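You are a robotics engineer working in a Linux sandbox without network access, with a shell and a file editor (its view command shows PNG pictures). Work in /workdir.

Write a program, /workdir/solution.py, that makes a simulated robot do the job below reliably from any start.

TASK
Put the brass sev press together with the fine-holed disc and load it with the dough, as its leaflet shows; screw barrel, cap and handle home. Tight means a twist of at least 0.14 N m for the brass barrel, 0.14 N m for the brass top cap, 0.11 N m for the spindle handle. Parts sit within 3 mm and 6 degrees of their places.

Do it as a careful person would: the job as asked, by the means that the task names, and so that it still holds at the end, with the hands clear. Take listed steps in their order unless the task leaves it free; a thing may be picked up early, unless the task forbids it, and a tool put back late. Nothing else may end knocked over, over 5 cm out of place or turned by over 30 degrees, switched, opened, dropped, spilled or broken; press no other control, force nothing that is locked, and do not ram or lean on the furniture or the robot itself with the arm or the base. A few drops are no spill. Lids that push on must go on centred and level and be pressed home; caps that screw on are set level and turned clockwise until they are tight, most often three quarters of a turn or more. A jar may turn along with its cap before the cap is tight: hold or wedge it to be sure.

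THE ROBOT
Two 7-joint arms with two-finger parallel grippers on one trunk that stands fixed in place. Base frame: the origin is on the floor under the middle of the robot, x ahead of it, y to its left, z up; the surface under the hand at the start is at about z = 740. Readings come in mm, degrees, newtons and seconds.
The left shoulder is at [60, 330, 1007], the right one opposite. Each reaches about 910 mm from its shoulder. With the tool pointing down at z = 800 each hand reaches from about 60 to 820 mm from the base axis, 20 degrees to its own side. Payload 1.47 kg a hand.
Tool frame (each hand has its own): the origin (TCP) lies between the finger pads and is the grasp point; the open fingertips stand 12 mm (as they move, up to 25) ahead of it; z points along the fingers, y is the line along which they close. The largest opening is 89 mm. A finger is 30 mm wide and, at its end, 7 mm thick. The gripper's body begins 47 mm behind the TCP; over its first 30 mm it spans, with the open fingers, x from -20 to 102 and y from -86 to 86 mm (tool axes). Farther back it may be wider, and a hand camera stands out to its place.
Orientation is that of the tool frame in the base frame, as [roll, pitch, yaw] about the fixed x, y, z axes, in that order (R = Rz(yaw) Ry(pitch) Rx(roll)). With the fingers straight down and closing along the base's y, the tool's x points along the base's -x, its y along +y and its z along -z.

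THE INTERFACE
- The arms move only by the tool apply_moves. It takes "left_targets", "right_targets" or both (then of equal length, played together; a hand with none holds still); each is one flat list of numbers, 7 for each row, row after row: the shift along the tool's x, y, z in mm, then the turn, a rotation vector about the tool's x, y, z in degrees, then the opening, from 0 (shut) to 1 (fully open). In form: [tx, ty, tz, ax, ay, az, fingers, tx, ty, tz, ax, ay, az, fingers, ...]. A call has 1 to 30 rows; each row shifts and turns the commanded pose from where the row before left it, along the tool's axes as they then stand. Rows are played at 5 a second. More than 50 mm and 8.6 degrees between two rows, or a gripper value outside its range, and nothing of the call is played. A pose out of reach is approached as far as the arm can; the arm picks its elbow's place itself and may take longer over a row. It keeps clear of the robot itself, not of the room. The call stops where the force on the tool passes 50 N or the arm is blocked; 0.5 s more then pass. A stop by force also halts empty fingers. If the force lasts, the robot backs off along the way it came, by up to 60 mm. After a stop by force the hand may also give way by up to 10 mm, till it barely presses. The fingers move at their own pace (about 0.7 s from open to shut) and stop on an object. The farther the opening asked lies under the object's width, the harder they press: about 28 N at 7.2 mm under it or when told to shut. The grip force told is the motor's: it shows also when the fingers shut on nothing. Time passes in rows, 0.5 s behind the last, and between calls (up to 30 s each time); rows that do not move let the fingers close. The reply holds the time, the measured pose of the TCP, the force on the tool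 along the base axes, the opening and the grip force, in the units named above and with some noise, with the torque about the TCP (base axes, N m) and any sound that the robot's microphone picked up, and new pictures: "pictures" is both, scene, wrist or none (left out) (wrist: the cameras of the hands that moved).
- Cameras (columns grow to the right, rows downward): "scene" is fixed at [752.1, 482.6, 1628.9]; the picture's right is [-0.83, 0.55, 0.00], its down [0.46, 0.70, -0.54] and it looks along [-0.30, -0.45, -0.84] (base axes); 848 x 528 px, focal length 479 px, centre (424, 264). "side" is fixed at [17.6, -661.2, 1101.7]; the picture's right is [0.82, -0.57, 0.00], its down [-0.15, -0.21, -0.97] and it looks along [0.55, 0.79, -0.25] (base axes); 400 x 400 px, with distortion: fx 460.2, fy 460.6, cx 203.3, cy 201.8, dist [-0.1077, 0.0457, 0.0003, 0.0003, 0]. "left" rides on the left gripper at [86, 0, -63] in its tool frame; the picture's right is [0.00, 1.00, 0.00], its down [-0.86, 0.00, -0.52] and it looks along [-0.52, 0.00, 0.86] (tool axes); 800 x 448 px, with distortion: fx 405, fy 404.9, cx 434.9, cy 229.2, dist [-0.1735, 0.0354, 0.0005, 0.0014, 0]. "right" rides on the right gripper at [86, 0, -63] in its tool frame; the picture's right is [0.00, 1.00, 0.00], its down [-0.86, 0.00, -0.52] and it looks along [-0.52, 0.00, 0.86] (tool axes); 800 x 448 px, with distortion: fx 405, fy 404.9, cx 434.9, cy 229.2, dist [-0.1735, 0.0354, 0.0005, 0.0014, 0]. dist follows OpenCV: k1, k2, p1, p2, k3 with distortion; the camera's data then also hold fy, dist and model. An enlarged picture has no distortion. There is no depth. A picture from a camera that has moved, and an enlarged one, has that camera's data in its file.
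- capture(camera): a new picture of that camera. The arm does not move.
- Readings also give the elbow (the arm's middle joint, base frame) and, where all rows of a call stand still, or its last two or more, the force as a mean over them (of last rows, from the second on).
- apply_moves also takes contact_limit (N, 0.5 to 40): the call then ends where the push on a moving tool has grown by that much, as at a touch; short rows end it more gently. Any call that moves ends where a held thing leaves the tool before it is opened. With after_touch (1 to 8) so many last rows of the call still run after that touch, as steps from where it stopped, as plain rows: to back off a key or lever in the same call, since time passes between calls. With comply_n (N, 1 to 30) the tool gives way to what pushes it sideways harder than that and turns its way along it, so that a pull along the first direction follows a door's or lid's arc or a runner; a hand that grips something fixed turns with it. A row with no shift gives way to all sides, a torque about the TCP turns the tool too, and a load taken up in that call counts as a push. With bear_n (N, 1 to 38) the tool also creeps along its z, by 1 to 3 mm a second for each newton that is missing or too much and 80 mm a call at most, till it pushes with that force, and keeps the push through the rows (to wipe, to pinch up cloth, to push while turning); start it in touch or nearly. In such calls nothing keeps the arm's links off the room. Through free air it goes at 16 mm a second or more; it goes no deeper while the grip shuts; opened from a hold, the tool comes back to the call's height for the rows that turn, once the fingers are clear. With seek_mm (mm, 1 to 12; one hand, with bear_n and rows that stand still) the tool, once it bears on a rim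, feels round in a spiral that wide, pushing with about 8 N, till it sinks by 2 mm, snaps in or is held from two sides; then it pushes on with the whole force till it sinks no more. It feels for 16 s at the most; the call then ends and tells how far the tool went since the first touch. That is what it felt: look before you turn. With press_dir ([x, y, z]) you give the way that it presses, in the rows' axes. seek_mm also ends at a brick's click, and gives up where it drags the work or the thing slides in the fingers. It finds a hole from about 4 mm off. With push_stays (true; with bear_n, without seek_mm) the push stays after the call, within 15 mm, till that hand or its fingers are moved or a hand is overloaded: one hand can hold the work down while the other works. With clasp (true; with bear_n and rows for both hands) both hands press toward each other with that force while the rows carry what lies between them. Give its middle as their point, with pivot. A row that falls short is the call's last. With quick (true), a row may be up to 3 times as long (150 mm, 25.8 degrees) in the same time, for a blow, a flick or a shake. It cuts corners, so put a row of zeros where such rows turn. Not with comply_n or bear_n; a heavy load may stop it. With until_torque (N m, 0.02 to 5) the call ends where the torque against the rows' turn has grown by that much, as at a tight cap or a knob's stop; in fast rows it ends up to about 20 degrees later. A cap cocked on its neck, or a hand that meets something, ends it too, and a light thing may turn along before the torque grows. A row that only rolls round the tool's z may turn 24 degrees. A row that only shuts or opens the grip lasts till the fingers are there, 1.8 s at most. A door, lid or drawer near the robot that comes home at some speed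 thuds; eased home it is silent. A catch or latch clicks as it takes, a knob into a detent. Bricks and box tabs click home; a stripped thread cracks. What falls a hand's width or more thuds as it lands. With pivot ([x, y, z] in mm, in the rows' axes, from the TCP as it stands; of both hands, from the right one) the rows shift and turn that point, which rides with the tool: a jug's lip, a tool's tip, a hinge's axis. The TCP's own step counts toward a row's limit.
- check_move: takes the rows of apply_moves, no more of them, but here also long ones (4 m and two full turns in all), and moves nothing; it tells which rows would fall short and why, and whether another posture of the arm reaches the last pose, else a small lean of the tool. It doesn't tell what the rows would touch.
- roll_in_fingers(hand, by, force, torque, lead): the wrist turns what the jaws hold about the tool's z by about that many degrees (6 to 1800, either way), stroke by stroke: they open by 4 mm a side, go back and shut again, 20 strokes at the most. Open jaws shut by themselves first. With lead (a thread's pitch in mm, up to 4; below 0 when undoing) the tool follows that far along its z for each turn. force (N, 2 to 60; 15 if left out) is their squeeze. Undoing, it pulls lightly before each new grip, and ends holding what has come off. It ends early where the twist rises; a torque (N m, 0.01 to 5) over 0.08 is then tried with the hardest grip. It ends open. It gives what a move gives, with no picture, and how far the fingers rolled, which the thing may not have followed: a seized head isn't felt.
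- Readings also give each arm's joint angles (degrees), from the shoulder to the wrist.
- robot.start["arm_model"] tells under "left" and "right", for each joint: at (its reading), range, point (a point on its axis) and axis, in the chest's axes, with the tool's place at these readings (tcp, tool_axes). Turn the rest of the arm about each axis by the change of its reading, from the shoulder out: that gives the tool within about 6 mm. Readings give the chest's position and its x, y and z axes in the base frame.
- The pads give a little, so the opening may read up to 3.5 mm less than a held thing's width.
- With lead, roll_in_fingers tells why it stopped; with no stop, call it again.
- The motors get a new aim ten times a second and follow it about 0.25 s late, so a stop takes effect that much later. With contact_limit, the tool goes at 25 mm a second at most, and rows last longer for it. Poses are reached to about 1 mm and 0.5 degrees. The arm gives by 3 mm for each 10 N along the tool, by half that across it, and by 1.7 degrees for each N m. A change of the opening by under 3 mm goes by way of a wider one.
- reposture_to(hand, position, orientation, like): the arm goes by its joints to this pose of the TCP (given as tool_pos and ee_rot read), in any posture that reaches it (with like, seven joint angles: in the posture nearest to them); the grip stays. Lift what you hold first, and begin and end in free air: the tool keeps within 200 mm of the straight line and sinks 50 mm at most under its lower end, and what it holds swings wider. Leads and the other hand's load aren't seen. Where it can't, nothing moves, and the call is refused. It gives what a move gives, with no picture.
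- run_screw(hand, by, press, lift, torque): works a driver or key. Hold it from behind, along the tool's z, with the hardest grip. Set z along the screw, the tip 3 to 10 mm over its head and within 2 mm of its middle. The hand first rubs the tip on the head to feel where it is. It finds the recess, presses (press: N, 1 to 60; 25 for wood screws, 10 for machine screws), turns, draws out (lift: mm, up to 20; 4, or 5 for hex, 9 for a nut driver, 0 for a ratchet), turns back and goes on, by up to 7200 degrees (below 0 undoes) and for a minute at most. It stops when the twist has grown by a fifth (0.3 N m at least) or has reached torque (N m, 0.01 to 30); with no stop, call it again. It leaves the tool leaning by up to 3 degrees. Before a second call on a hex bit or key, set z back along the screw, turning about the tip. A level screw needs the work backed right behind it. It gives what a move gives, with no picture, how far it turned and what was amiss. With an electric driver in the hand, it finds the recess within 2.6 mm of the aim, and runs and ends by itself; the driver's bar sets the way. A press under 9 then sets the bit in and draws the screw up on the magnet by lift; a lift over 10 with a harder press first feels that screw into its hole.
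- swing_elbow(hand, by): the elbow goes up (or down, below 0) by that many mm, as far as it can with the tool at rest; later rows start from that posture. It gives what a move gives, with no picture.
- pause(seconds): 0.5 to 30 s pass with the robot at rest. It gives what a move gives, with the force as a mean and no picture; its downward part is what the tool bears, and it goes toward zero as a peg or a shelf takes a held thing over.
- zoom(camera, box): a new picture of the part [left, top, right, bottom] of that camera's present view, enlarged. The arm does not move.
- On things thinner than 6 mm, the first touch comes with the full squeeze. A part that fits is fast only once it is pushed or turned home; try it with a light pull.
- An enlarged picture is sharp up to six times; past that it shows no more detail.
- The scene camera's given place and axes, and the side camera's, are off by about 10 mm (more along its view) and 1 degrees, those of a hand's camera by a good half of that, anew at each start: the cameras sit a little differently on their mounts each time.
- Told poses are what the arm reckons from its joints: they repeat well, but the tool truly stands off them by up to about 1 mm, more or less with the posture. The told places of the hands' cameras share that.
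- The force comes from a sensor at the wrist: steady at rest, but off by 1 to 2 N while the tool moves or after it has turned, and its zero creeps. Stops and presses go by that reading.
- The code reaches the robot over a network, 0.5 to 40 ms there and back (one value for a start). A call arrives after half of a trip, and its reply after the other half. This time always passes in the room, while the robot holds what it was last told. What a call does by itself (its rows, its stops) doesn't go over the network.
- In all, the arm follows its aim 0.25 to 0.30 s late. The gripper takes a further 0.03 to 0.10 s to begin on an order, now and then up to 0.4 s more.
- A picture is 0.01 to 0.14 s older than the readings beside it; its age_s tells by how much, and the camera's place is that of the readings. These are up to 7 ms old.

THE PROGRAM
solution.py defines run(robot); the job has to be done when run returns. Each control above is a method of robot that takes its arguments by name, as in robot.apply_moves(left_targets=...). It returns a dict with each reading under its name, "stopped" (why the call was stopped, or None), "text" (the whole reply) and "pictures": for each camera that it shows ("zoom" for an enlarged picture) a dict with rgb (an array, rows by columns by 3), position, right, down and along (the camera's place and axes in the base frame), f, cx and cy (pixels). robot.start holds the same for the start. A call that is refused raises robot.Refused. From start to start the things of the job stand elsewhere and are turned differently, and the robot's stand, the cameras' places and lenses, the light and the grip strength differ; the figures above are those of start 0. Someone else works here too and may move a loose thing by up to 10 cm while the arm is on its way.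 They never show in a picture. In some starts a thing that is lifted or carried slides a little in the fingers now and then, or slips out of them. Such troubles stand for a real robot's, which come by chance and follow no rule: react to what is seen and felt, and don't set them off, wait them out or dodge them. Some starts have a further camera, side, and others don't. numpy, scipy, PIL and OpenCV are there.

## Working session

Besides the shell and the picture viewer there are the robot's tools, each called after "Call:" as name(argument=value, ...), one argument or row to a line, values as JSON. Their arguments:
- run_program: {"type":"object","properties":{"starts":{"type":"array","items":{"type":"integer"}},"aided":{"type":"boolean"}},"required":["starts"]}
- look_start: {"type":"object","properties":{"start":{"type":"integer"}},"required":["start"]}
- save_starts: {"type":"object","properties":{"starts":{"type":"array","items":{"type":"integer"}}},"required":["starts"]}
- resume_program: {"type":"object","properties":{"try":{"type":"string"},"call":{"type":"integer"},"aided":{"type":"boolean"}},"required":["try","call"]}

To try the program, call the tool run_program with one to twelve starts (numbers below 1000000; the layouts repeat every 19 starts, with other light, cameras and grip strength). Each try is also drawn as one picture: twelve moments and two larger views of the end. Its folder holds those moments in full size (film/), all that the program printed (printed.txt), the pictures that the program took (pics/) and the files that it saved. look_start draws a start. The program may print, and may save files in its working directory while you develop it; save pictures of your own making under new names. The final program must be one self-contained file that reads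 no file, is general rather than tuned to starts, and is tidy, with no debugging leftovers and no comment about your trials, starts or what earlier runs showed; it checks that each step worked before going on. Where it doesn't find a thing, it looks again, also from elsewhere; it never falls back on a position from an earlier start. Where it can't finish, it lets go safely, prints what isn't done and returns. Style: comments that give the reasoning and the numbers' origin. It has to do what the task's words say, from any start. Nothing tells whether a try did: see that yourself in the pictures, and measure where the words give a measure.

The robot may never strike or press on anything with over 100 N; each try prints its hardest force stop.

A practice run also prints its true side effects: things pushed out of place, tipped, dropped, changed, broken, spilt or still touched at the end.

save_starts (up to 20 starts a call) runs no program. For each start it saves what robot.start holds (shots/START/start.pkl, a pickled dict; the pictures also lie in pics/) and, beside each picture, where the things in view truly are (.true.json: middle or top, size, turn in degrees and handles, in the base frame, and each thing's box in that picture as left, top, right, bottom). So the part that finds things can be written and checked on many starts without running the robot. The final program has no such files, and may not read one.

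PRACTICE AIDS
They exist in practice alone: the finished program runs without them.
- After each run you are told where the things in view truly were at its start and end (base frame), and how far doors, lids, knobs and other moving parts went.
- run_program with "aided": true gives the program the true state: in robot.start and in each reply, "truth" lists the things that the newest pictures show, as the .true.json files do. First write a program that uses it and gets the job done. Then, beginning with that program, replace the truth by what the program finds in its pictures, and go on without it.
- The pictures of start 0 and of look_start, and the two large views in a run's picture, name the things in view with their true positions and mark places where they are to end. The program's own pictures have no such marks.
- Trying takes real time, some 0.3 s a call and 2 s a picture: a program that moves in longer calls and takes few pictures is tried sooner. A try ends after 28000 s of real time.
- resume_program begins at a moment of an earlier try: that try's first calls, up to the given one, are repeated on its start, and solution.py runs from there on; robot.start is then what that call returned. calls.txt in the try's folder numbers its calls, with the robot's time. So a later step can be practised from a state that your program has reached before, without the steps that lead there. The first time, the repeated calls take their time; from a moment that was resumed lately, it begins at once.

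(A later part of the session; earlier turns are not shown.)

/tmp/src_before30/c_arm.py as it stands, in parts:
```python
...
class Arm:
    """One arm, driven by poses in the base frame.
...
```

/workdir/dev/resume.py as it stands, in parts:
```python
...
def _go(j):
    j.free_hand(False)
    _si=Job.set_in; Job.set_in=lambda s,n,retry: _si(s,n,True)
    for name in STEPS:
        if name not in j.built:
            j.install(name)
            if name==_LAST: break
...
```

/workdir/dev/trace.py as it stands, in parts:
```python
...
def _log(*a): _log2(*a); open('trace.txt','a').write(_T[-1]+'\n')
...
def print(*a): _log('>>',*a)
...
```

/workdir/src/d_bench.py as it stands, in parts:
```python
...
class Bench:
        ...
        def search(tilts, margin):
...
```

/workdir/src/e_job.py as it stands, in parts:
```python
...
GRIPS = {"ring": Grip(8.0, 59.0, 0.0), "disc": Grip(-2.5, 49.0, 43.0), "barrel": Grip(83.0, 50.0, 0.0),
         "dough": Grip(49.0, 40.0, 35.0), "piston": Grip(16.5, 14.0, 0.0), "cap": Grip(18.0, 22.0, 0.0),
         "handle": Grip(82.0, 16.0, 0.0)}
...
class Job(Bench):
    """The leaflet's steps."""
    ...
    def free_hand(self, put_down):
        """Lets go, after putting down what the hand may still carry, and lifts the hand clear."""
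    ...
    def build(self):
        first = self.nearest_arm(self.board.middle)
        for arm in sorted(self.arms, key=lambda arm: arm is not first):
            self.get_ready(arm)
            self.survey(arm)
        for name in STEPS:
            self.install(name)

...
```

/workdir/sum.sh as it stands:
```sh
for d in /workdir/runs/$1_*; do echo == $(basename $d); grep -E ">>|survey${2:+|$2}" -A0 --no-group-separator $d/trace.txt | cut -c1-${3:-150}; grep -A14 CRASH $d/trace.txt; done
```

Call:
run_program(
  starts=[125,126,127,128,129,130,131,132,133,134,135,136],
  aided=true,
)

```text
start 125: the program ran to its end; ended at 640 s after 426 calls; force stops 0; side effects: none; picture: runs/036_start125/film.png
truly, at the start (base frame, mm): brass foot ring middle [462.0, 67.0, 775.0], turned -143.0 degrees; fine-holed disc middle [485.0, 300.0, 763.0], turned -90.0 degrees; gram dough roll middle [613.0, -212.0, 780.0], turned -87.0 degrees; brass piston middle [619.0, -87.0, 762.0], turned -25.0 degrees; brass barrel middle [582.0, 249.0, 797.0], turned 132.0 degrees; brass top cap middle [361.0, 117.0, 763.0], turned 147.0 degrees; spindle handle middle [535.0, -210.0, 802.0], turned -90.0 degrees; slotted disc middle [440.0, 210.0, 763.0], turned -90.0 degrees; star disc middle [395.0, 300.0, 763.0], turned -90.0 degrees; blue board middle [465.0, 50.0, 760.0], turned -90.0 degrees
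truly, at the end (base frame, mm): brass foot ring middle [458.0, 76.0, 775.0], turned -145.0 degrees; fine-holed disc middle [458.0, 76.0, 773.0], turned -91.0 degrees; gram dough roll middle [456.0, 76.0, 804.0], turned -94.0 degrees; brass piston middle [458.0, 77.0, 847.0], turned -26.0 degrees; brass barrel middle [458.0, 76.0, 822.0], turned 126.0 degrees; brass top cap middle [458.0, 76.0, 871.0], turned 143.0 degrees; spindle handle middle [458.0, 76.0, 914.0], turned -93.0 degrees; star disc middle [395.0, 300.0, 763.0], turned -90.0 degrees; slotted disc middle [440.0, 210.0, 763.0], turned -90.0 degrees; saffron napkin middle [533.0, -462.0, 760.0], its own corners [[623.0, -388.0, 741.0], [514.0, -417.0, 741.0], [464.0, -450.0, 741.0], [583.0, -529.0, 744.0]], 23% lying open

start 126: the program ran to its end; ended at 603 s after 434 calls; force stops 0; side effects: none; picture: runs/036_start126/film.png
truly, at the start (base frame, mm): brass foot ring middle [510.0, 162.0, 775.0], turned 13.0 degrees; fine-holed disc middle [529.0, 407.0, 763.0], turned -89.0 degrees; gram dough roll middle [388.0, 81.0, 780.0], turned 143.0 degrees; brass piston middle [416.0, 188.0, 762.0], turned -34.0 degrees; brass barrel middle [609.0, 334.0, 797.0], turned 67.0 degrees; brass top cap middle [517.0, -21.0, 763.0], turned -10.0 degrees; spindle handle middle [586.0, -102.0, 802.0], turned -89.0 degrees; slotted disc middle [485.0, 317.0, 763.0], turned -89.0 degrees; star disc middle [439.0, 406.0, 763.0], turned -89.0 degrees; blue board middle [512.0, 157.0, 760.0], turned -89.0 degrees
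truly, at the end (base frame, mm): brass foot ring middle [507.0, 167.0, 775.0], turned 16.0 degrees; fine-holed disc middle [507.0, 166.0, 773.0], turned -121.0 degrees; gram dough roll middle [507.0, 167.0, 804.0], turned 136.0 degrees; brass piston middle [507.0, 167.0, 847.0], turned -36.0 degrees; brass barrel middle [507.0, 167.0, 822.0], turned 69.0 degrees; brass top cap middle [507.0, 167.0, 871.0], turned -5.0 degrees; spindle handle middle [507.0, 167.0, 914.0], turned -88.0 degrees; star disc middle [439.0, 407.0, 763.0], turned -89.0 degrees; slotted disc middle [486.0, 317.0, 763.0], turned -89.0 degrees; saffron napkin middle [583.0, -362.0, 760.0], its own corners [[673.0, -287.0, 741.0], [564.0, -317.0, 741.0], [514.0, -350.0, 741.0], [634.0, -429.0, 744.0]], 23% lying open

start 127: the program ran to its end; ended at 1161 s after 661 calls; force stops 0; side effects: press dough is still touched; picture: runs/036_start127/film.png
truly, at the start (base frame, mm): brass foot ring middle [441.0, 111.0, 775.0], turned -151.0 degrees; fine-holed disc middle [418.0, 366.0, 763.0], turned -89.0 degrees; gram dough roll middle [260.0, 201.0, 780.0], turned -60.0 degrees; brass piston middle [340.0, -187.0, 762.0], turned -20.0 degrees; brass barrel middle [516.0, 361.0, 797.0], turned -132.0 degrees; brass top cap middle [521.0, -46.0, 763.0], turned -87.0 degrees; spindle handle middle [476.0, -143.0, 802.0], turned -89.0 degrees; slotted disc middle [375.0, 276.0, 763.0], turned -89.0 degrees; star disc middle [328.0, 365.0, 763.0], turned -89.0 degrees; blue board middle [402.0, 116.0, 760.0], turned -89.0 degrees; sev press leaflet middle [749.0, 247.0, 873.0], turned -75.0 degrees
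truly, at the end (base frame, mm): brass foot ring middle [437.0, 114.0, 775.0], turned -146.0 degrees; fine-holed disc middle [436.0, 113.0, 773.0], turned -78.0 degrees; gram dough roll middle [189.0, 116.0, 752.0], turned -100.0 degrees; brass piston middle [340.0, -187.0, 762.0], turned -20.0 degrees; brass barrel middle [437.0, 114.0, 822.0], turned -130.0 degrees; brass top cap middle [521.0, -46.0, 763.0], turned -87.0 degrees; spindle handle middle [476.0, -143.0, 802.0], turned -89.0 degrees; star disc middle [328.0, 365.0, 763.0], turned -89.0 degrees; slotted disc middle [375.0, 276.0, 763.0], turned -89.0 degrees; saffron napkin middle [483.0, -412.0, 760.0], its own corners [[573.0, -337.0, 741.0], [464.0, -367.0, 741.0], [414.0, -400.0, 741.0], [534.0, -479.0, 744.0]], 23% lying open; blue board middle [402.0, 116.0, 760.0], turned -89.0 degrees

start 128: the program ran to its end; ended at 650 s after 434 calls; force stops 0; side effects: none; picture: runs/036_start128/film.png
truly, at the start (base frame, mm): brass foot ring middle [465.0, 11.0, 775.0], turned -76.0 degrees; fine-holed disc middle [423.0, 250.0, 763.0], turned -90.0 degrees; gram dough roll middle [574.0, -94.0, 780.0], turned -76.0 degrees; brass piston middle [284.0, -260.0, 762.0], turned 100.0 degrees; brass barrel middle [471.0, 124.0, 797.0], turned -16.0 degrees; brass top cap middle [329.0, 36.0, 763.0], turned -19.0 degrees; spindle handle middle [478.0, -260.0, 802.0], turned -90.0 degrees; slotted disc middle [379.0, 159.0, 763.0], turned -90.0 degrees; star disc middle [333.0, 249.0, 763.0], turned -90.0 degrees; blue board middle [405.0, -1.0, 760.0], turned -90.0 degrees; saffron napkin middle [483.0, -512.0, 760.0], its own corners [[573.0, -437.0, 741.0], [464.0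, -467.0, 741.0], [414.0, -500.0, 741.0], [534.0, -579.0, 744.0]], 23% lying open
truly, at the end (base frame, mm): brass foot ring middle [460.0, 24.0, 775.0], turned -95.0 degrees; fine-holed disc middle [460.0, 24.0, 773.0], turned -145.0 degrees; gram dough roll middle [460.0, 25.0, 804.0], turned -106.0 degrees; brass piston middle [460.0, 24.0, 847.0], turned 79.0 degrees; brass barrel middle [460.0, 24.0, 822.0], turned -36.0 degrees; brass top cap middle [460.0, 24.0, 871.0], turned -41.0 degrees; spindle handle middle [460.0, 24.0, 914.0], turned -93.0 degrees; star disc middle [333.0, 249.0, 763.0], turned -90.0 degrees; saffron napkin middle [483.0, -512.0, 760.0], its own corners [[573.0, -437.0, 741.0], [464.0, -467.0, 741.0], [414.0, -500.0, 741.0], [534.0, -579.0, 744.0]], 23% lying open; slotted disc middle [379.0, 159.0, 763.0], turned -90.0 degrees

start 129: the program ran to its end; ended at 1346 s after 710 calls; force stops 0; side effects: none; picture: runs/036_start129/film.png
truly, at the start (base frame, mm): brass foot ring middle [516.0, -16.0, 775.0], turned -118.0 degrees; fine-holed disc middle [533.0, 224.0, 763.0], turned -91.0 degrees; gram dough roll middle [373.0, -104.0, 780.0], turned 144.0 degrees; brass piston middle [400.0, -253.0, 762.0], turned 17.0 degrees; brass barrel middle [419.0, 87.0, 797.0], turned -93.0 degrees; brass top cap middle [635.0, -143.0, 763.0], turned 96.0 degrees; spindle handle middle [571.0, -287.0, 802.0], turned -91.0 degrees; slotted disc middle [486.0, 135.0, 763.0], turned -91.0 degrees; star disc middle [443.0, 226.0, 763.0], turned -91.0 degrees; blue board middle [507.0, -26.0, 760.0], turned -91.0 degrees; saffron napkin middle [583.0, -512.0, 760.0], its own corners [[673.0, -437.0,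 741.0], [564.0, -467.0, 741.0], [514.0, -500.0, 741.0], [634.0, -579.0, 744.0]], 23% lying open
truly, at the end (base frame, mm): brass foot ring middle [514.0, -14.0, 775.0], turned -121.0 degrees; fine-holed disc middle [514.0, -15.0, 773.0], turned -100.0 degrees; gram dough roll middle [150.0, -137.0, 65.0], turned 123.0 degrees; brass piston middle [400.0, -253.0, 762.0], turned 17.0 degrees; brass barrel middle [514.0, -14.0, 822.0], turned -99.0 degrees; brass top cap middle [635.0, -143.0, 763.0], turned 96.0 degrees; spindle handle middle [571.0, -287.0, 802.0], turned -91.0 degrees; star disc middle [443.0, 226.0, 763.0], turned -91.0 degrees; slotted disc middle [486.0, 135.0, 763.0], turned -91.0 degrees; saffron napkin middle [583.0, -512.0, 760.0], its own corners [[673.0, -437.0, 741.0], [564.0, -467.0, 741.0], [514.0, -500.0, 741.0], [634.0, -579.0, 744.0]], 23% lying open

start 130: the program ran to its end; ended at 624 s after 439 calls; force stops 0; side effects: none; picture: runs/036_start130/film.png
truly, at the start (base frame, mm): brass foot ring middle [597.0, 48.0, 775.0], turned -135.0 degrees; fine-holed disc middle [585.0, 323.0, 763.0], turned -91.0 degrees; gram dough roll middle [400.0, -149.0, 780.0], turned 165.0 degrees; brass piston middle [602.0, -110.0, 762.0], turned 123.0 degrees; brass barrel middle [616.0, 184.0, 797.0], turned -34.0 degrees; brass top cap middle [385.0, 0.0, 761.0], turned 98.0 degrees; spindle handle middle [630.0, -187.0, 802.0], turned -91.0 degrees; saffron napkin middle [633.0, -412.0, 760.0], its own corners [[723.0, -337.0, 741.0], [614.0, -367.0, 741.0], [564.0, -400.0, 741.0], [684.0, -479.0, 744.0]], 23% lying open; blue board middle [563.0, 74.0, 760.0], turned -91.0 degrees; star disc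 middle [495.0, 324.0, 763.0], turned -91.0 degrees
truly, at the end (base frame, mm): brass foot ring middle [592.0, 42.0, 775.0], turned -146.0 degrees; fine-holed disc middle [591.0, 43.0, 773.0], turned -109.0 degrees; gram dough roll middle [592.0, 42.0, 804.0], turned 143.0 degrees; brass piston middle [593.0, 42.0, 847.0], turned 113.0 degrees; brass barrel middle [592.0, 42.0, 822.0], turned -48.0 degrees; brass top cap middle [592.0, 42.0, 871.0], turned 83.0 degrees; spindle handle middle [592.0, 42.0, 914.0], turned -89.0 degrees; star disc middle [495.0, 324.0, 763.0], turned -91.0 degrees; slotted disc middle [539.0, 234.0, 763.0], turned -91.0 degrees; saffron napkin middle [633.0, -412.0, 760.0], its own corners [[723.0, -337.0, 741.0], [614.0, -367.0, 741.0], [564.0, -400.0, 741.0], [684.0, -479.0, 744.0]], 23% lying open

start 131: the program ran to its end; ended at 621 s after 436 calls; force stops 0; side effects: none; picture: runs/036_start131/film.png
truly, at the start (base frame, mm): brass foot ring middle [458.0, 178.0, 775.0], turned -56.0 degrees; fine-holed disc middle [433.0, 410.0, 763.0], turned -90.0 degrees; gram dough roll middle [310.0, 296.0, 780.0], turned -51.0 degrees; brass piston middle [258.0, 82.0, 762.0], turned -137.0 degrees; brass barrel middle [553.0, 134.0, 797.0], turned 24.0 degrees; brass top cap middle [380.0, -172.0, 760.0], turned 73.0 degrees; spindle handle middle [484.0, -100.0, 802.0], turned -90.0 degrees; slotted disc middle [389.0, 320.0, 763.0], turned -90.0 degrees; star disc middle [343.0, 410.0, 763.0], turned -90.0 degrees; sev press leaflet middle [809.0, 228.0, 873.0], turned -79.0 degrees; blue board middle [414.0, 160.0, 760.0], turned -90.0 degrees
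truly, at the end (base frame, mm): brass foot ring middle [447.0, 181.0, 775.0], turned -53.0 degrees; fine-holed disc middle [447.0, 182.0, 773.0], turned -112.0 degrees; gram dough roll middle [447.0, 182.0, 804.0], turned -60.0 degrees; brass piston middle [447.0, 182.0, 847.0], turned -135.0 degrees; brass barrel middle [447.0, 181.0, 822.0], turned 27.0 degrees; brass top cap middle [447.0, 181.0, 871.0], turned 69.0 degrees; spindle handle middle [447.0, 181.0, 914.0], turned -85.0 degrees; star disc middle [343.0, 410.0, 763.0], turned -90.0 degrees; slotted disc middle [389.0, 320.0, 763.0], turned -90.0 degrees; saffron napkin middle [483.0, -362.0, 760.0], its own corners [[573.0, -287.0, 741.0], [464.0, -317.0, 741.0], [414.0, -350.0, 741.0], [534.0, -429.0, 744.0]], 23% lying open; blue board middle [414.0, 160.0, 760.0], turned -90.0 degrees

start 132: the program ran to its end; ended at 627 s after 432 calls; force stops 0; side effects: none; picture: runs/036_start132/film.png
truly, at the start (base frame, mm): brass foot ring middle [509.0, 52.0, 775.0], turned 132.0 degrees; fine-holed disc middle [471.0, 311.0, 763.0], turned -90.0 degrees; gram dough roll middle [345.0, 72.0, 780.0], turned 68.0 degrees; brass piston middle [305.0, -8.0, 762.0], turned -112.0 degrees; brass barrel middle [336.0, 174.0, 797.0], turned 6.0 degrees; brass top cap middle [411.0, -58.0, 763.0], turned 61.0 degrees; spindle handle middle [521.0, -199.0, 802.0], turned -90.0 degrees; slotted disc middle [426.0, 221.0, 763.0], turned -90.0 degrees; blue board middle [451.0, 61.0, 760.0], turned -90.0 degrees; star disc middle [381.0, 311.0, 763.0], turned -90.0 degrees; sev press leaflet middle [783.0, 174.0, 873.0], turned -78.0 degrees; saffron napkin middle [533.0, -462.0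, 760.0], its own corners [[623.0, -388.0, 741.0], [514.0, -417.0, 741.0], [464.0, -450.0, 741.0], [583.0, -529.0, 744.0]], 23% lying open
truly, at the end (base frame, mm): brass foot ring middle [506.0, 54.0, 775.0], turned 118.0 degrees; fine-holed disc middle [505.0, 53.0, 773.0], turned -100.0 degrees; gram dough roll middle [505.0, 53.0, 804.0], turned 50.0 degrees; brass piston middle [505.0, 54.0, 847.0], turned -128.0 degrees; brass barrel middle [506.0, 54.0, 822.0], turned -18.0 degrees; brass top cap middle [506.0, 54.0, 871.0], turned 50.0 degrees; spindle handle middle [506.0, 54.0, 914.0], turned -96.0 degrees; star disc middle [382.0, 311.0, 763.0], turned -90.0 degrees; slotted disc middle [426.0, 221.0, 763.0], turned -90.0 degrees; saffron napkin middle [533.0, -462.0, 760.0], its own corners [[623.0, -388.0, 741.0], [514.0, -417.0, 741.0], [464.0, -450.0, 741.0], [583.0, -529.0, 744.0]], 23% lying open

start 133: the program ran to its end; ended at 650 s after 454 calls; force stops 0; side effects: none; picture: runs/036_start133/film.png
truly, at the start (base frame, mm): brass foot ring middle [433.0, 91.0, 775.0], turned -90.0 degrees; fine-holed disc middle [423.0, 341.0, 763.0], turned -90.0 degrees; gram dough roll middle [552.0, -224.0, 780.0], turned -80.0 degrees; brass piston middle [413.0, -219.0, 762.0], turned 158.0 degrees; brass barrel middle [521.0, 180.0, 797.0], turned -164.0 degrees; brass top cap middle [516.0, -68.0, 763.0], turned -21.0 degrees; spindle handle middle [473.0, -169.0, 802.0], turned -90.0 degrees; slotted disc middle [378.0, 251.0, 763.0], turned -90.0 degrees; blue board middle [403.0, 91.0, 760.0], turned -90.0 degrees; saffron napkin middle [483.0, -412.0, 760.0], its own corners [[573.0, -337.0, 741.0],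 [464.0, -367.0, 741.0], [414.0, -400.0, 741.0], [534.0, -479.0, 744.0]], 23% lying open; star disc middle [333.0, 341.0, 763.0], turned -90.0 degrees
truly, at the end (base frame, mm): brass foot ring middle [430.0, 93.0, 775.0], turned -80.0 degrees; fine-holed disc middle [430.0, 92.0, 773.0], turned -124.0 degrees; gram dough roll middle [429.0, 93.0, 804.0], turned -80.0 degrees; brass piston middle [429.0, 93.0, 847.0], turned -169.0 degrees; brass barrel middle [430.0, 93.0, 822.0], turned -160.0 degrees; brass top cap middle [430.0, 93.0, 871.0], turned -15.0 degrees; spindle handle middle [430.0, 93.0, 914.0], turned -81.0 degrees; star disc middle [333.0, 341.0, 763.0], turned -90.0 degrees; saffron napkin middle [483.0, -412.0, 760.0], its own corners [[573.0, -337.0, 741.0], [464.0, -367.0, 741.0], [414.0, -400.0, 741.0], [534.0, -479.0, 744.0]], 23% lying open; slotted disc middle [378.0, 251.0, 763.0], turned -90.0 degrees; sev press leaflet middle [722.0, 302.0, 873.0], turned -81.0 degrees; blue board middle [403.0, 92.0, 760.0], turned -90.0 degrees

start 134: the program ran to its end; ended at 638 s after 451 calls; force stops 0; side effects: none; picture: runs/036_start134/film.png
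truly, at the start (base frame, mm): brass foot ring middle [554.0, 25.0, 775.0], turned 151.0 degrees; fine-holed disc middle [531.0, 258.0, 763.0], turned -90.0 degrees; gram dough roll middle [564.0, 129.0, 780.0], turned 11.0 degrees; brass piston middle [486.0, -276.0, 762.0], turned -144.0 degrees; brass barrel middle [648.0, 137.0, 797.0], turned 168.0 degrees; brass top cap middle [693.0, -109.0, 760.0], turned -47.0 degrees; spindle handle middle [583.0, -252.0, 802.0], turned -90.0 degrees; saffron napkin middle [583.0, -512.0, 760.0], its own corners [[673.0, -437.0, 741.0], [564.0, -467.0, 741.0], [514.0, -500.0, 741.0], [634.0, -579.0, 744.0]], 23% lying open; star disc middle [441.0, 258.0, 763.0], turned -90.0 degrees; slotted disc middle [487.0, 168.0, 763.0], turned -90.0 degrees; blue board middle [512.0, 8.0, 760.0], turned -90.0 degrees; red checked tea towel middle [809.0, -545.0, 767.0], its own corners [[935.0, -580.0, 745.0], [833.0, -544.0, 741.0], [670.0, -505.0, 743.0], [807.0, -472.0, 741.0]], 18% lying open
truly, at the end (base frame, mm): brass foot ring middle [553.0, 34.0, 775.0], turned 139.0 degrees; fine-holed disc middle [553.0, 34.0, 773.0], turned -129.0 degrees; gram dough roll middle [552.0, 33.0, 804.0], turned -3.0 degrees; brass piston middle [553.0, 34.0, 847.0], turned -151.0 degrees; brass barrel middle [553.0, 34.0, 822.0], turned 151.0 degrees; brass top cap middle [553.0, 34.0, 871.0], turned -64.0 degrees; spindle handle middle [553.0, 34.0, 914.0], turned -100.0 degrees; star disc middle [442.0, 258.0, 763.0], turned -90.0 degrees; slotted disc middle [487.0, 168.0, 763.0], turned -90.0 degrees; saffron napkin middle [583.0, -512.0, 760.0], its own corners [[673.0, -437.0, 741.0], [564.0, -467.0, 741.0], [514.0, -500.0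, 741.0], [634.0, -579.0, 744.0]], 23% lying open

start 135: the program ran to its end; ended at 647 s after 431 calls; force stops 0; side effects: none; picture: runs/036_start135/film.png
truly, at the start (base frame, mm): brass foot ring middle [509.0, -27.0, 775.0], turned 174.0 degrees; fine-holed disc middle [485.0, 250.0, 763.0], turned -90.0 degrees; gram dough roll middle [405.0, -233.0, 780.0], turned 55.0 degrees; brass piston middle [614.0, -197.0, 762.0], turned 127.0 degrees; brass barrel middle [600.0, 101.0, 797.0], turned -116.0 degrees; brass top cap middle [331.0, 48.0, 763.0], turned -123.0 degrees; spindle handle middle [535.0, -260.0, 802.0], turned -90.0 degrees; slotted disc middle [440.0, 160.0, 763.0], turned -90.0 degrees; star disc middle [395.0, 250.0, 763.0], turned -90.0 degrees; blue board middle [465.0, 0.0, 760.0], turned -90.0 degrees
truly, at the end (base frame, mm): brass foot ring middle [504.0, -18.0, 775.0], turned 160.0 degrees; fine-holed disc middle [505.0, -19.0, 773.0], turned -97.0 degrees; gram dough roll middle [503.0, -18.0, 804.0], turned 45.0 degrees; brass piston middle [504.0, -18.0, 847.0], turned 114.0 degrees; brass barrel middle [504.0, -18.0, 822.0], turned -126.0 degrees; brass top cap middle [504.0, -18.0, 871.0], turned -142.0 degrees; spindle handle middle [504.0, -18.0, 914.0], turned -88.0 degrees; star disc middle [395.0, 250.0, 763.0], turned -90.0 degrees; slotted disc middle [440.0, 160.0, 763.0], turned -90.0 degrees; saffron napkin middle [533.0, -512.0, 760.0], its own corners [[623.0, -437.0, 741.0], [514.0, -467.0, 741.0], [464.0, -500.0, 741.0], [584.0, -579.0, 744.0]], 23% lying open

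start 136: the program ran to its end; ended at 636 s after 427 calls; force stops 0; side effects: none; picture: runs/036_start136/film.png
truly, at the start (base frame, mm): brass foot ring middle [477.0, 9.0, 775.0], turned 178.0 degrees; fine-holed disc middle [431.0, 287.0, 763.0], turned -90.0 degrees; gram dough roll middle [323.0, -267.0, 780.0], turned 33.0 degrees; brass piston middle [237.0, -73.0, 761.0], turned -93.0 degrees; brass barrel middle [361.0, -52.0, 797.0], turned -42.0 degrees; brass top cap middle [268.0, 101.0, 763.0], turned -168.0 degrees; spindle handle middle [485.0, -223.0, 802.0], turned -90.0 degrees; blue board middle [413.0, 36.0, 760.0], turned -90.0 degrees; saffron napkin middle [483.0, -462.0, 760.0], its own corners [[573.0, -387.0, 741.0], [464.0, -417.0, 741.0], [414.0, -450.0, 741.0], [534.0, -529.0, 744.0]], 23% lying open; slotted disc middle [387.0, 196.0, 763.0], turned -90.0 degrees; star disc middle [341.0, 286.0, 763.0], turned -90.0 degrees; red checked tea towel middle [709.0, -495.0, 767.0], its own corners [[835.0, -530.0, 745.0], [733.0, -494.0, 741.0], [570.0, -455.0, 743.0], [707.0, -422.0, 741.0]], 18% lying open
truly, at the end (base frame, mm): brass foot ring middle [472.0, 7.0, 775.0], turned 180.0 degrees; fine-holed disc middle [472.0, 7.0, 773.0], turned -91.0 degrees; gram dough roll middle [472.0, 7.0, 804.0], turned 20.0 degrees; brass piston middle [472.0, 7.0, 847.0], turned -96.0 degrees; brass barrel middle [472.0, 7.0, 822.0], turned -45.0 degrees; brass top cap middle [472.0, 7.0, 871.0], turned -176.0 degrees; spindle handle middle [472.0, 7.0, 914.0], turned -84.0 degrees; star disc middle [341.0, 286.0, 763.0], turned -90.0 degrees; saffron napkin middle [483.0, -462.0, 760.0], its own corners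 [[573.0, -387.0, 741.0], [464.0, -417.0, 741.0], [414.0, -450.0, 741.0], [534.0, -529.0, 744.0]], 23% lying open; slotted disc middle [387.0, 196.0, 763.0], turned -90.0 degrees
```

```bash
cd /workdir; sh sum.sh 036 | grep -vE "is home|survey|cpu" | cut -c1-110
```

```text
== 036_start125
426 640s >> The press is put together and loaded.
== 036_start126
434 603s >> The press is put together and loaded.
== 036_start127
148 209s >> Trouble with the dough: the dough is no longer between the fingers.
164 230s >> Trouble with the dough: stopped in row 7 (left hand): the held thing left the tool; the commanded 
394 620s >> Trouble with the dough: the dough is nowhere to be seen.
486 809s >> Trouble with the dough: the dough is nowhere to be seen.
567 967s >> Trouble with the dough: the dough is nowhere to be seen.
656 1141s >> Trouble with the dough: the dough is nowhere to be seen.
657 1151s >> Stopped: the dough could not be put in.
661 1161s >> Not done: dough, piston, cap, handle.
== 036_start128
180 274s >> Trouble with the piston: the piston is no longer between the fingers.
434 650s >> The press is put together and loaded.
== 036_start129
151 227s >> Trouble with the dough: stopped in row 1 (right hand): the held thing left the tool; the commanded
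207 334s >> Trouble with the dough: the dough is no longer between the fingers.
327 579s >> Trouble with the dough: the dough isn't found again where it was seen.
452 830s >> Trouble with the dough: the dough isn't found again where it was seen.
613 1150s >> Trouble with the dough: the dough isn't found again where it was seen.
704 1338s >> Trouble with the dough: the dough isn't found again where it was seen.
706 1341s >> Stopped: the dough could not be put in.
710 1346s >> Not done: dough, piston, cap, handle.
== 036_start130
439 624s >> The press is put together and loaded.
== 036_start131
436 621s >> The press is put together and loaded.
== 036_start132
95 137s >> Trouble with the barrel: stopped in row 3 (left hand): the held thing left the tool; the commanded 
201 292s >> Trouble with the cap: the cap is no longer between the fingers.
432 627s >> The press is put together and loaded.
== 036_start133
151 223s >> Trouble with the dough: stopped in row 7 (right hand): the held thing left the tool; the commanded
454 650s >> The press is put together and loaded.
== 036_start134
451 638s >> The press is put together and loaded.
== 036_start135
431 646s >> The press is put together and loaded.
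== 036_start136
427 636s >> The press is put together and loaded.
```

```bash
cd /workdir && awk '($1>=143 && $1<=200)' runs/036_start127/trace.txt | grep -vE "rec .* s0\.[0-6]|reposture" | sed 's/elbow.*//' | cut -c1-120 | head -32; echo; awk '($1>=143 && $1<=212)' runs/036_start129/trace.txt | grep -vE "rec .* s0\.[0-6]|reposture" | sed 's/elbow.*//' | cut -c1-120 | head -50
```

```text
143 197s move l [436.0,114.0,924.0] lean0 h-95 
144 203s move l [259.0,200.0,924.0] lean0 h60 
145 203s   rec dough[259.5,199.8,749.4] t0 s1.00 e[-0.4,-1.2,-0.6]
148 209s >> Trouble with the dough: the dough is no longer between the fingers.
150 212s move l [259.0,200.0,925.0] lean0 h60 
152 213s move l [259.0,200.0,923.0] lean0 h60 
153 213s -- search_for dough
155 213s   rec dough[306.3,140.4,749.3] t0 s0.96 e[0.4,-1.7,-0.7]
156 218s move l [307.0,140.0,925.0] lean0 h-30 
157 218s   rec dough[306.4,141.7,749.5] t0 s0.90 e[0.4,-0.4,-0.5]
160 224s   rec dough[306.5,141.2,750.2] t0 s0.94 e[0.5,-0.8,0.2]
163 228s close_on left 38.90 [0.3,0.9,72.4] w-38
163 228s -- bring_to_press
164 230s >> Trouble with the dough: stopped in row 7 (left hand): the held thing left the tool; the commanded pose is no
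166 232s move l [306.0,142.0,983.0] lean0 h-30 
168 232s   rec dough[466.3,134.4,761.4] t8 s0.76 e[278.9,11.6,37.1]
169 234s move l [415.0,152.0,954.0] lean0 h-30 
171 243s move l [395.0,97.0,954.0] lean0 h50 
172 243s   rec dough[440.2,97.1,867.8] t78 s0.73 e[248.8,1.5,120.0]
173 254s move l [472.0,143.0,954.0] lean0 h-110 
174 254s   rec dough[433.5,61.7,895.2] t95 s0.70 e[242.1,-33.4,138.8]
174 254s   rec dough[446.5,106.1,887.1] t82 s0.71 e[225.9,-19.3,137.5]
174 254s inspect None
174 254s -- search_for dough
180 274s move l [411.0,199.0,1030.0] lean0 h110 
183 274s   rec dough[165.5,113.8,735.5] t56 s0.99 e[-2.6,-1.3,-0.8]
186 284s move l [410.0,409.0,1030.0] lean0 h77 
191 290s move l [360.0,435.0,1030.0] lean0 h90 
192 293s move r [411.0,20.0,1030.0] lean0 h-120 
195 293s   rec dough[434.6,163.5,761.7] t4 s0.76 e[241.6,40.4,38.6]
199 304s move r [410.0,-188.0,1030.0] lean1 h-112 

143 215s   rec dough[372.8,-104.4,749.4] t0 s0.94 e[-0.1,-0.3,-0.6]
146 221s   rec dough[372.5,-104.0,750.6] t0 s0.97 e[-0.5,0.0,0.6]
149 224s close_on right 38.40 [-0.0,-0.5,73.3] w59
149 224s -- bring_to_press
150 226s move r [373.0,-104.0,956.0] lean0 h60 
151 227s >> Trouble with the dough: stopped in row 1 (right hand): the held thing left the tool; the commanded pose is n
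153 229s move r [373.0,-104.0,986.0] lean0 h60 
155 231s move r [518.0,-58.0,953.0] lean0 h60 
156 231s   rec dough[501.5,-7.0,880.5] t72 s0.75 e[380.1,129.3,824.7]
156 231s   rec dough[501.5,-6.8,880.7] t72 s0.73 e[380.0,129.5,824.8]
157 242s move r [494.0,27.0,954.0] lean0 h-100 
159 249s move r [471.0,-26.0,953.0] lean0 h-20 
160 249s   rec dough[553.6,4.4,859.8] t71 s0.73 e[403.0,113.0,804.6]
160 249s inspect dough[501.5,-7.0,880.5] t72 s0.75 e[380.1,129.3,824.7]
161 254s move r [470.0,-26.0,984.0] lean0 h-20 
163 257s move r [531.0,-7.0,940.0] lean0 h-10 
164 257s -- search_for dough
169 269s move r [502.0,-126.0,1030.0] lean0 h-115 
174 278s move r [503.0,-341.0,1029.0] lean0 h-88 
180 285s move r [361.0,-390.0,1030.0] lean0 h-90 
181 288s move l [503.0,55.0,1030.0] lean0 h120 
184 288s   rec dough[509.3,-60.1,757.5] t7 s0.88 e[360.6,73.3,722.2]
186 294s move l [504.0,272.0,1030.0] lean0 h97 
192 300s move l [359.0,349.0,1029.0] lean0 h90 
193 305s move r [634.0,-261.0,1029.0] lean0 h-7 
197 314s move r [633.0,-84.0,1030.0] lean0 h-23 
199 314s   rec dough[497.3,-29.3,765.4] t89 s0.76 e[346.7,77.7,700.9]
200 323s move r [496.0,-59.0,925.0] lean0 h-40 
201 323s   rec dough[498.2,-30.7,769.0] t86 s0.74 e[347.6,76.4,706.2]
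201 323s -- pick_fallen dough[498.2,-30.7,769.0] t86 s0.74 e[347.6,76.4,706.2]
205 328s move r [460.0,-113.0,923.0] lean21 h-120 
207 334s >> Trouble with the dough: the dough is no longer between the fingers.
209 337s move r [491.0,-78.0,924.0] lean21 h-122 
212 347s move r [498.0,-60.0,925.0] lean0 h100 
```

View /workdir/runs/036_start127/film.png

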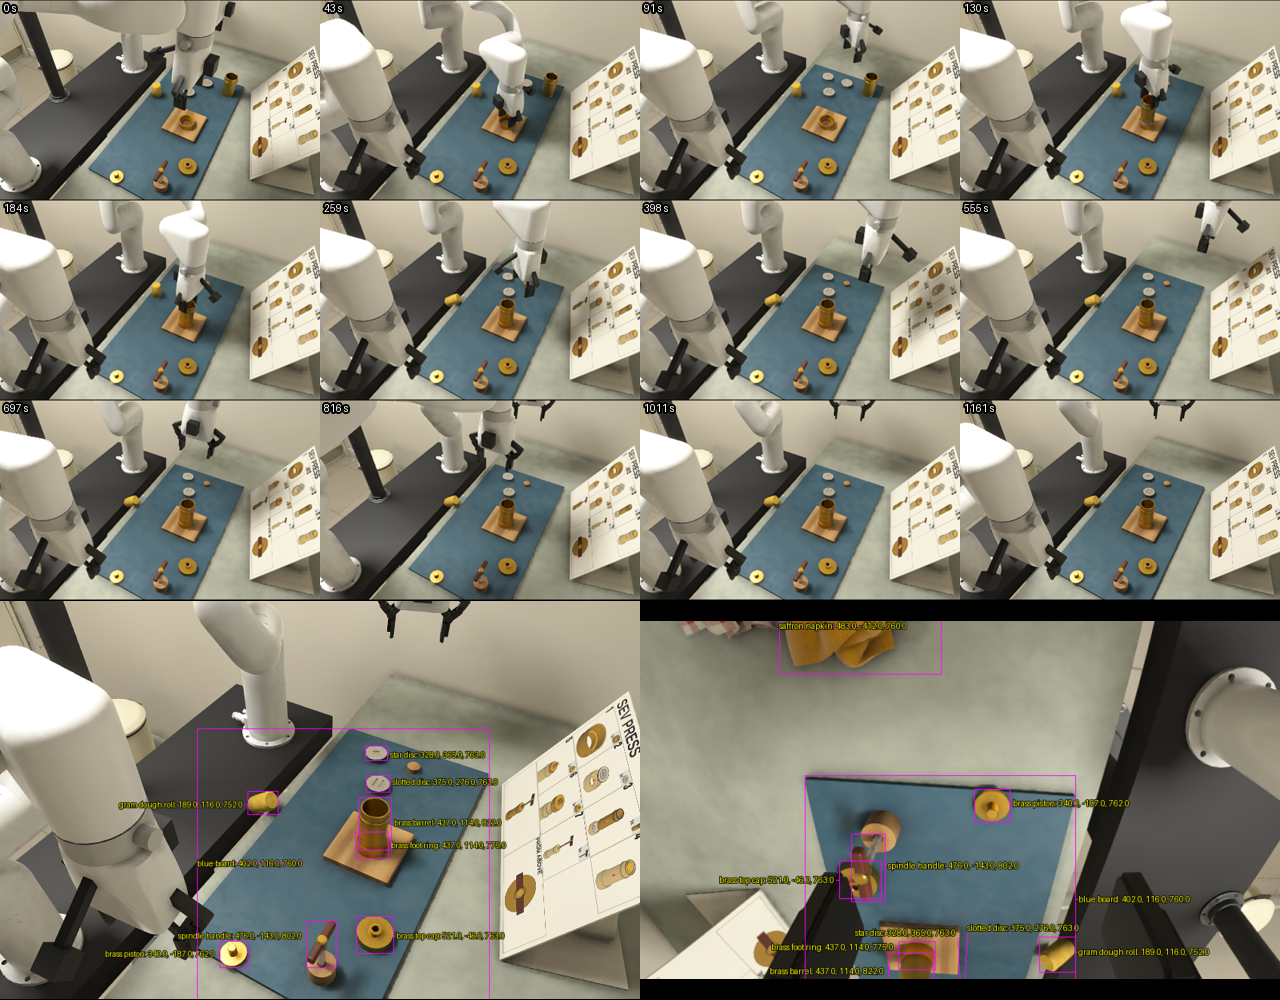

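```bash
cd /workdir && cat > dev/slides.py <<'EOF'
import glob,re,sys,numpy as np
for d in sorted(sum([glob.glob('/workdir/runs/%s_*/trace.txt'%a) for a in sys.argv[1:]],[])):
    out=[];name=None;g=None
    for l in open(d):
        m=re.search(r'-- install (\w+)',l)
        if m: name=m[1]
        m=re.search(r'close_on \w+ \S+ \[(.*?)\]',l)
        if m: g=np.array(eval(m[1]))
        m=re.search(r'measure_fit \w+ \[(.*?)\]',l)
        if m and g is not None:
            h=np.array(eval(m[1])); 
            if np.linalg.norm(h-g)>1.8: out.append('%s slid %s'%(name,(h-g).round(1).tolist()))
            g=h
        if 'left the tool' in l: out.append('%s OUT r%s'%(name,re.search(r'row (\d+)',l)[1]))
    if out: print(d.split('/')[-2],'; '.join(out))
EOF
python dev/slides.py 020 028 035 036
```

```text
020_start1 piston OUT r11
020_start6 handle slid [1.9, 0.0, -0.7]
028_start106 cap slid [0.2, -0.3, 2.3]
028_start108 disc slid [0.4, -1.4, -1.9]; piston OUT r7
028_start95 disc slid [1.6, 1.5, -2.0]
028_start99 piston OUT r13; handle slid [0.7, -0.4, 2.9]
035_start114 cap slid [-0.1, 0.0, 4.2]
035_start115 disc slid [1.9, 0.3, -2.2]; cap slid [-3.4, 1.3, 0.9]; handle OUT r8
035_start117 disc slid [1.6, 0.3, -1.1]; cap OUT r7; cap OUT r7; cap slid [0.3, 0.3, 4.2]
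035_start118 barrel OUT r3
035_start120 piston OUT r4
035_start121 piston OUT r1
035_start122 dough OUT r7; dough OUT r10; dough OUT r24
035_start123 dough OUT r7
036_start126 disc slid [0.1, 0.3, -2.3]
036_start127 dough OUT r7
036_start129 dough OUT r1
036_start132 barrel OUT r3
036_start133 barrel slid [-0.9, 0.7, 3.0]; dough OUT r7
036_start134 cap slid [-2.8, 2.3, -1.8]
036_start135 disc slid [0.8, 0.6, -2.4]; barrel slid [0.3, -0.8, 2.3]
```

```bash
cd /workdir && grep -h "install dough" runs/036_start129/trace.txt runs/036_start127/trace.txt runs/035_start122/trace.txt runs/035_start123/trace.txt runs/036_start133/trace.txt; sed -i 's/"dough": Grip(49.0, 40.0, 35.0)/"dough": Grip(25.0, 40.0, 35.0)/' src/e_job.py
python - <<'EOF'
import re
s=open('/workdir/dev/mkresume.py').read()
s=s.replace("    j.free_hand(False)\n    _si=Job.set_in; Job.set_in=lambda s,n,retry: _si(s,n,True)\n","    if j.in_hand:\n        j.free_hand(False); _si=Job.set_in; Job.set_in=lambda s,n,retry: _si(s,n,True)\n")
open('/workdir/dev/mkresume.py','w').write(s)
EOF
grep -n "_go" -A4 dev/mkresume.py | head -8
cat > res.sh <<'EOF'
# sh res.sh RUN CALL LAST [extra]
cd /workdir; python dev/mkresume.py $1 $2 $3; sh build.sh $4 dev/trace.py dev/resume.py
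EOF
```

```text
136 192s -- install dough
142 195s -- install dough
138 195s -- install dough
136 202s -- install dough
138 194s -- install dough
25:def _go(j):
26-    if j.in_hand:
27-        j.free_hand(False); _si=Job.set_in; Job.set_in=lambda s,n,retry: _si(s,n,True)
28-    for name in STEPS:
29-        if name not in j.built:
--
33:def _build(j): _restore(j); _go(j)
34-Job.build=_build
```

```bash
cd /workdir && sh res.sh 036_start129 136 dough
```

```text
state of call 136
1832 solution.py
```

```bash
cd /workdir && cat > dev/quit.py <<'EOF'

# ---- development only: ends at the first search, and logs the stop's text ----
def _nosearch(self,name): raise KeyError('search')
Job.search_for=_nosearch
Job.inspect=(lambda f: lambda s,n: f(s,n) if s.arm.width>20 else None)(Job.inspect)
_play=Arm.play
def _p(self,rows,**k):
    r=_play(self,rows,**k)
    if r and 'left the' in r: _log('>> TEXT',len(rows),self.rig.readings['text'][:900].replace('\n',' | '))
    return r
Arm.play=_p
EOF
sh res.sh 036_start129 136 dough dev/quit.py
```

```text
state of call 136
1843 solution.py
```

Call:
resume_program(
  try="036_start129",
  call=136,
  aided=true,
)

```text
start 129: the program ran to its end; ended at 306 s after 66 calls; force stops 0; side effects: none; picture: runs/037_start129/film.png
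truly, at the start (base frame, mm): brass foot ring middle [516.0, -16.0, 775.0], turned -118.0 degrees; fine-holed disc middle [533.0, 224.0, 763.0], turned -91.0 degrees; gram dough roll middle [373.0, -104.0, 780.0], turned 144.0 degrees; brass piston middle [400.0, -253.0, 762.0], turned 17.0 degrees; brass barrel middle [419.0, 87.0, 797.0], turned -93.0 degrees; brass top cap middle [635.0, -143.0, 763.0], turned 96.0 degrees; spindle handle middle [571.0, -287.0, 802.0], turned -91.0 degrees; slotted disc middle [486.0, 135.0, 763.0], turned -91.0 degrees; star disc middle [443.0, 226.0, 763.0], turned -91.0 degrees; blue board middle [507.0, -26.0, 760.0], turned -91.0 degrees; saffron napkin middle [583.0, -512.0, 760.0], its own corners [[673.0, -437.0, 741.0], [564.0, -467.0, 741.0], [514.0, -500.0, 741.0], [634.0, -579.0, 744.0]], 23% lying open
truly, at the end (base frame, mm): brass foot ring middle [514.0, -14.0, 775.0], turned -121.0 degrees; fine-holed disc middle [514.0, -15.0, 773.0], turned -100.0 degrees; gram dough roll middle [514.0, -13.0, 804.0], turned 130.0 degrees; brass piston middle [400.0, -253.0, 762.0], turned 17.0 degrees; brass barrel middle [514.0, -14.0, 822.0], turned -99.0 degrees; brass top cap middle [635.0, -143.0, 763.0], turned 96.0 degrees; spindle handle middle [571.0, -287.0, 802.0], turned -91.0 degrees; star disc middle [443.0, 226.0, 763.0], turned -91.0 degrees; slotted disc middle [486.0, 135.0, 763.0], turned -91.0 degrees; saffron napkin middle [583.0, -512.0, 760.0], its own corners [[673.0, -437.0, 741.0], [564.0, -467.0, 741.0], [514.0, -500.0, 741.0], [634.0, -579.0, 744.0]], 23% lying open
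```

```bash
cd /workdir && grep -vE "  rec |reposture|^ " runs/037_start129/trace.txt | sed 's/elbow.*//' | cut -c1-700 | head -20
```

```text
137 194s -- install dough
138 195s move l [513.0,-13.0,923.0] lean1 h-143 
140 206s move l [360.0,349.0,1031.0] lean0 h90 
143 216s move r [371.0,-103.0,924.0] lean0 h60 
150 226s close_on right 38.90 [0.1,-0.4,49.0] w61
150 226s -- bring_to_press
151 229s >> TEXT 7 clock: 228.8 | left_tool_pos: [359.8, 349.4, 1031.5] | left_ee_rot: [179.9, -0.1, 93.5] | left_force: [-0.3, 0.5, -0.6] | left_moment: [-0.06, -0.05, 0.0] | left_grip_width: 65.2 | left_grasp_force: 0.0 | left_joint angles: [-1.6, -35.4, -1.6, 137.8, -1.0, 77.5, 90.9] | left_
151 229s >> Trouble with the dough: stopped in row 7 (right hand): the held thing left the tool; the commanded pose is now the measured one.
153 231s move r [373.0,-104.0,962.0] lean0 h60 
156 233s move r [372.0,-106.0,924.0] lean0 h60 
160 241s move r [371.0,-106.0,924.0] lean0 h60 
162 249s move r [504.0,-123.0,1030.0] lean0 h-115 
167 254s move r [503.0,-341.0,1031.0] lean0 h-88 
171 255s survey (dough:1.00 cap:0.95 piston:0.98 handle:0.92) (disc disc stand)
172 258s move r [360.0,-391.0,1030.0] lean0 h-90 
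173 261s move l [503.0,55.0,1030.0] lean0 h120 
175 263s move l [504.0,273.0,1031.0] lean0 h97 
176 263s survey (dough:1.00 cap:0.95 piston:0.98 handle:0.92) (disc disc stand)
176 263s >> Trouble with the dough: the hand touched something on its way down to the dough.
179 266s move l [359.0,349.0,1030.0] lean0 h90 
```

```bash
cd /workdir && grep "TEXT" runs/037_start129/trace.txt | cut -c300-1000; awk '$1>=151' runs/037_start129/trace.txt | grep -E "rec dough|close_on|measure|lower|Trouble" | cut -c1-120
```

```text
w: [-67.1, 328.0, 1276.0] | right_tool_pos: [372.6, -104.7, 932.0] | right_ee_rot: [179.8, 0.4, 96.1] | right_force: [0.1, 0.0, 0.0] | right_moment: [-0.01, 0.02, 0.0] | right_grip_width: 34.4 | right_grasp_force: 0.1 | right_joint angles: [64.0, -15.4, -26.6, 137.2, -8.7, 56.9, -53.1] | right_elbow: [67.0, -368.9, 1301.9] | right joints allow a turn about the tool's z of: [240.0, -160.0] | chest position: [0.1, 0.1, 1006.8] | chest axes: [[1.0, 0.0, 0.0], [0.0, 1.0, 0.0], [0.0, 0.0, 1.0]] | heard: thud | stopped in row 7 (right hand): the held thing left the tool; the commanded pose is now the measured one
151 229s >> TEXT 7 clock: 228.8 | left_tool_pos: [359.8, 349.4, 1031.5] | left_ee_rot: [179.9, -0.1, 93.5] | left_force:
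151 229s >> Trouble with the dough: stopped in row 7 (right hand): the held thing left the tool; the commanded pose is n
155 231s   rec dough[371.9,-105.4,749.0] t0 s1.00 e[-1.1,-0.3,-1.0]
157 233s   rec dough[371.9,-105.6,749.5] t0 s1.00 e[-1.1,-0.5,-0.5]
164 249s   rec dough[415.2,-128.6,748.6] t0 s1.00 e[-1.7,0.4,-1.4]
176 263s >> Trouble with the dough: the hand touched something on its way down to the dough.
182 274s   rec dough[416.4,-129.6,749.6] t0 s0.96 e[-0.6,-0.5,-0.4]
185 281s   rec dough[416.4,-128.7,750.6] t0 s0.98 e[-0.5,0.3,0.6]
188 284s close_on right 38.40 [0.1,-0.1,48.1] w62
191 288s   rec dough[513.7,-13.6,882.4] t1 s0.94 e[-0.0,-0.5,0.4]
191 288s measure_fit True [-0.3,-0.6,47.8] ring[513.8,-14.6,764.1] t0 s0.00 e[-0.2,-0.6,0.1]
194 293s lower_into True [514.9,-13.8,894.5] 22.30
```

```bash
cd /workdir && sed -i '/^_play=Arm.play/,$d' dev/quit.py && sh res.sh 036_start127 142 dough dev/quit.py
```

```text
state of call 142
1837 solution.py
```

Call:
resume_program(
  try="036_start127",
  call=142,
  aided=true,
)

```text
start 127: the program ran to its end; ended at 215 s after 12 calls; force stops 0; side effects: none; picture: runs/038_start127/film.png
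truly, at the start (base frame, mm): brass foot ring middle [441.0, 111.0, 775.0], turned -151.0 degrees; fine-holed disc middle [418.0, 366.0, 763.0], turned -89.0 degrees; gram dough roll middle [260.0, 201.0, 780.0], turned -60.0 degrees; brass piston middle [340.0, -187.0, 762.0], turned -20.0 degrees; brass barrel middle [516.0, 361.0, 797.0], turned -132.0 degrees; brass top cap middle [521.0, -46.0, 763.0], turned -87.0 degrees; spindle handle middle [476.0, -143.0, 802.0], turned -89.0 degrees; slotted disc middle [375.0, 276.0, 763.0], turned -89.0 degrees; star disc middle [328.0, 365.0, 763.0], turned -89.0 degrees; blue board middle [402.0, 116.0, 760.0], turned -89.0 degrees; sev press leaflet middle [749.0, 247.0, 873.0], turned -75.0 degrees
truly, at the end (base frame, mm): brass foot ring middle [437.0, 114.0, 775.0], turned -146.0 degrees; fine-holed disc middle [436.0, 113.0, 773.0], turned -78.0 degrees; gram dough roll middle [306.0, 142.0, 780.0], turned -62.0 degrees; brass piston middle [340.0, -187.0, 762.0], turned -20.0 degrees; brass barrel middle [437.0, 114.0, 822.0], turned -130.0 degrees; brass top cap middle [521.0, -46.0, 763.0], turned -87.0 degrees; spindle handle middle [476.0, -143.0, 802.0], turned -89.0 degrees; slotted disc middle [375.0, 276.0, 763.0], turned -89.0 degrees; star disc middle [328.0, 365.0, 763.0], turned -89.0 degrees; blue board middle [402.0, 116.0, 760.0], turned -89.0 degrees; saffron napkin middle [483.0, -412.0, 760.0], its own corners [[573.0, -337.0, 741.0], [464.0, -367.0, 741.0], [414.0, -400.0, 741.0], [534.0, -479.0, 744.0]], 23% lying open
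```

```bash
cd /workdir && sh res.sh 035_start122 138 dough dev/quit.py
```

```text
state of call 138
1837 solution.py
```

Call:
resume_program(
  try="035_start122",
  call=138,
  aided=true,
)

```text
start 122: the program ran to its end; ended at 287 s after 59 calls; force stops 0; side effects: none; picture: runs/039_start122/film.png
truly, at the start (base frame, mm): brass foot ring middle [472.0, 95.0, 775.0], turned 142.0 degrees; fine-holed disc middle [485.0, 350.0, 763.0], turned -90.0 degrees; gram dough roll middle [348.0, -153.0, 780.0], turned -141.0 degrees; brass piston middle [474.0, -65.0, 762.0], turned 125.0 degrees; brass barrel middle [605.0, 228.0, 797.0], turned 99.0 degrees; brass top cap middle [579.0, -56.0, 763.0], turned -19.0 degrees; spindle handle middle [535.0, -160.0, 802.0], turned -90.0 degrees; slotted disc middle [440.0, 260.0, 763.0], turned -90.0 degrees; blue board middle [465.0, 100.0, 760.0], turned -90.0 degrees; star disc middle [395.0, 350.0, 763.0], turned -90.0 degrees
truly, at the end (base frame, mm): brass foot ring middle [470.0, 97.0, 775.0], turned 147.0 degrees; fine-holed disc middle [470.0, 98.0, 773.0], turned -89.0 degrees; gram dough roll middle [470.0, 97.0, 804.0], turned -129.0 degrees; brass piston middle [474.0, -65.0, 762.0], turned 125.0 degrees; brass barrel middle [470.0, 97.0, 822.0], turned 104.0 degrees; brass top cap middle [579.0, -56.0, 763.0], turned -19.0 degrees; spindle handle middle [535.0, -160.0, 802.0], turned -90.0 degrees; star disc middle [395.0, 350.0, 763.0], turned -90.0 degrees; slotted disc middle [440.0, 260.0, 763.0], turned -90.0 degrees; saffron napkin middle [533.0, -412.0, 760.0], its own corners [[623.0, -337.0, 741.0], [514.0, -367.0, 741.0], [464.0, -400.0, 741.0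], [584.0, -479.0, 744.0]], 23% lying open
```

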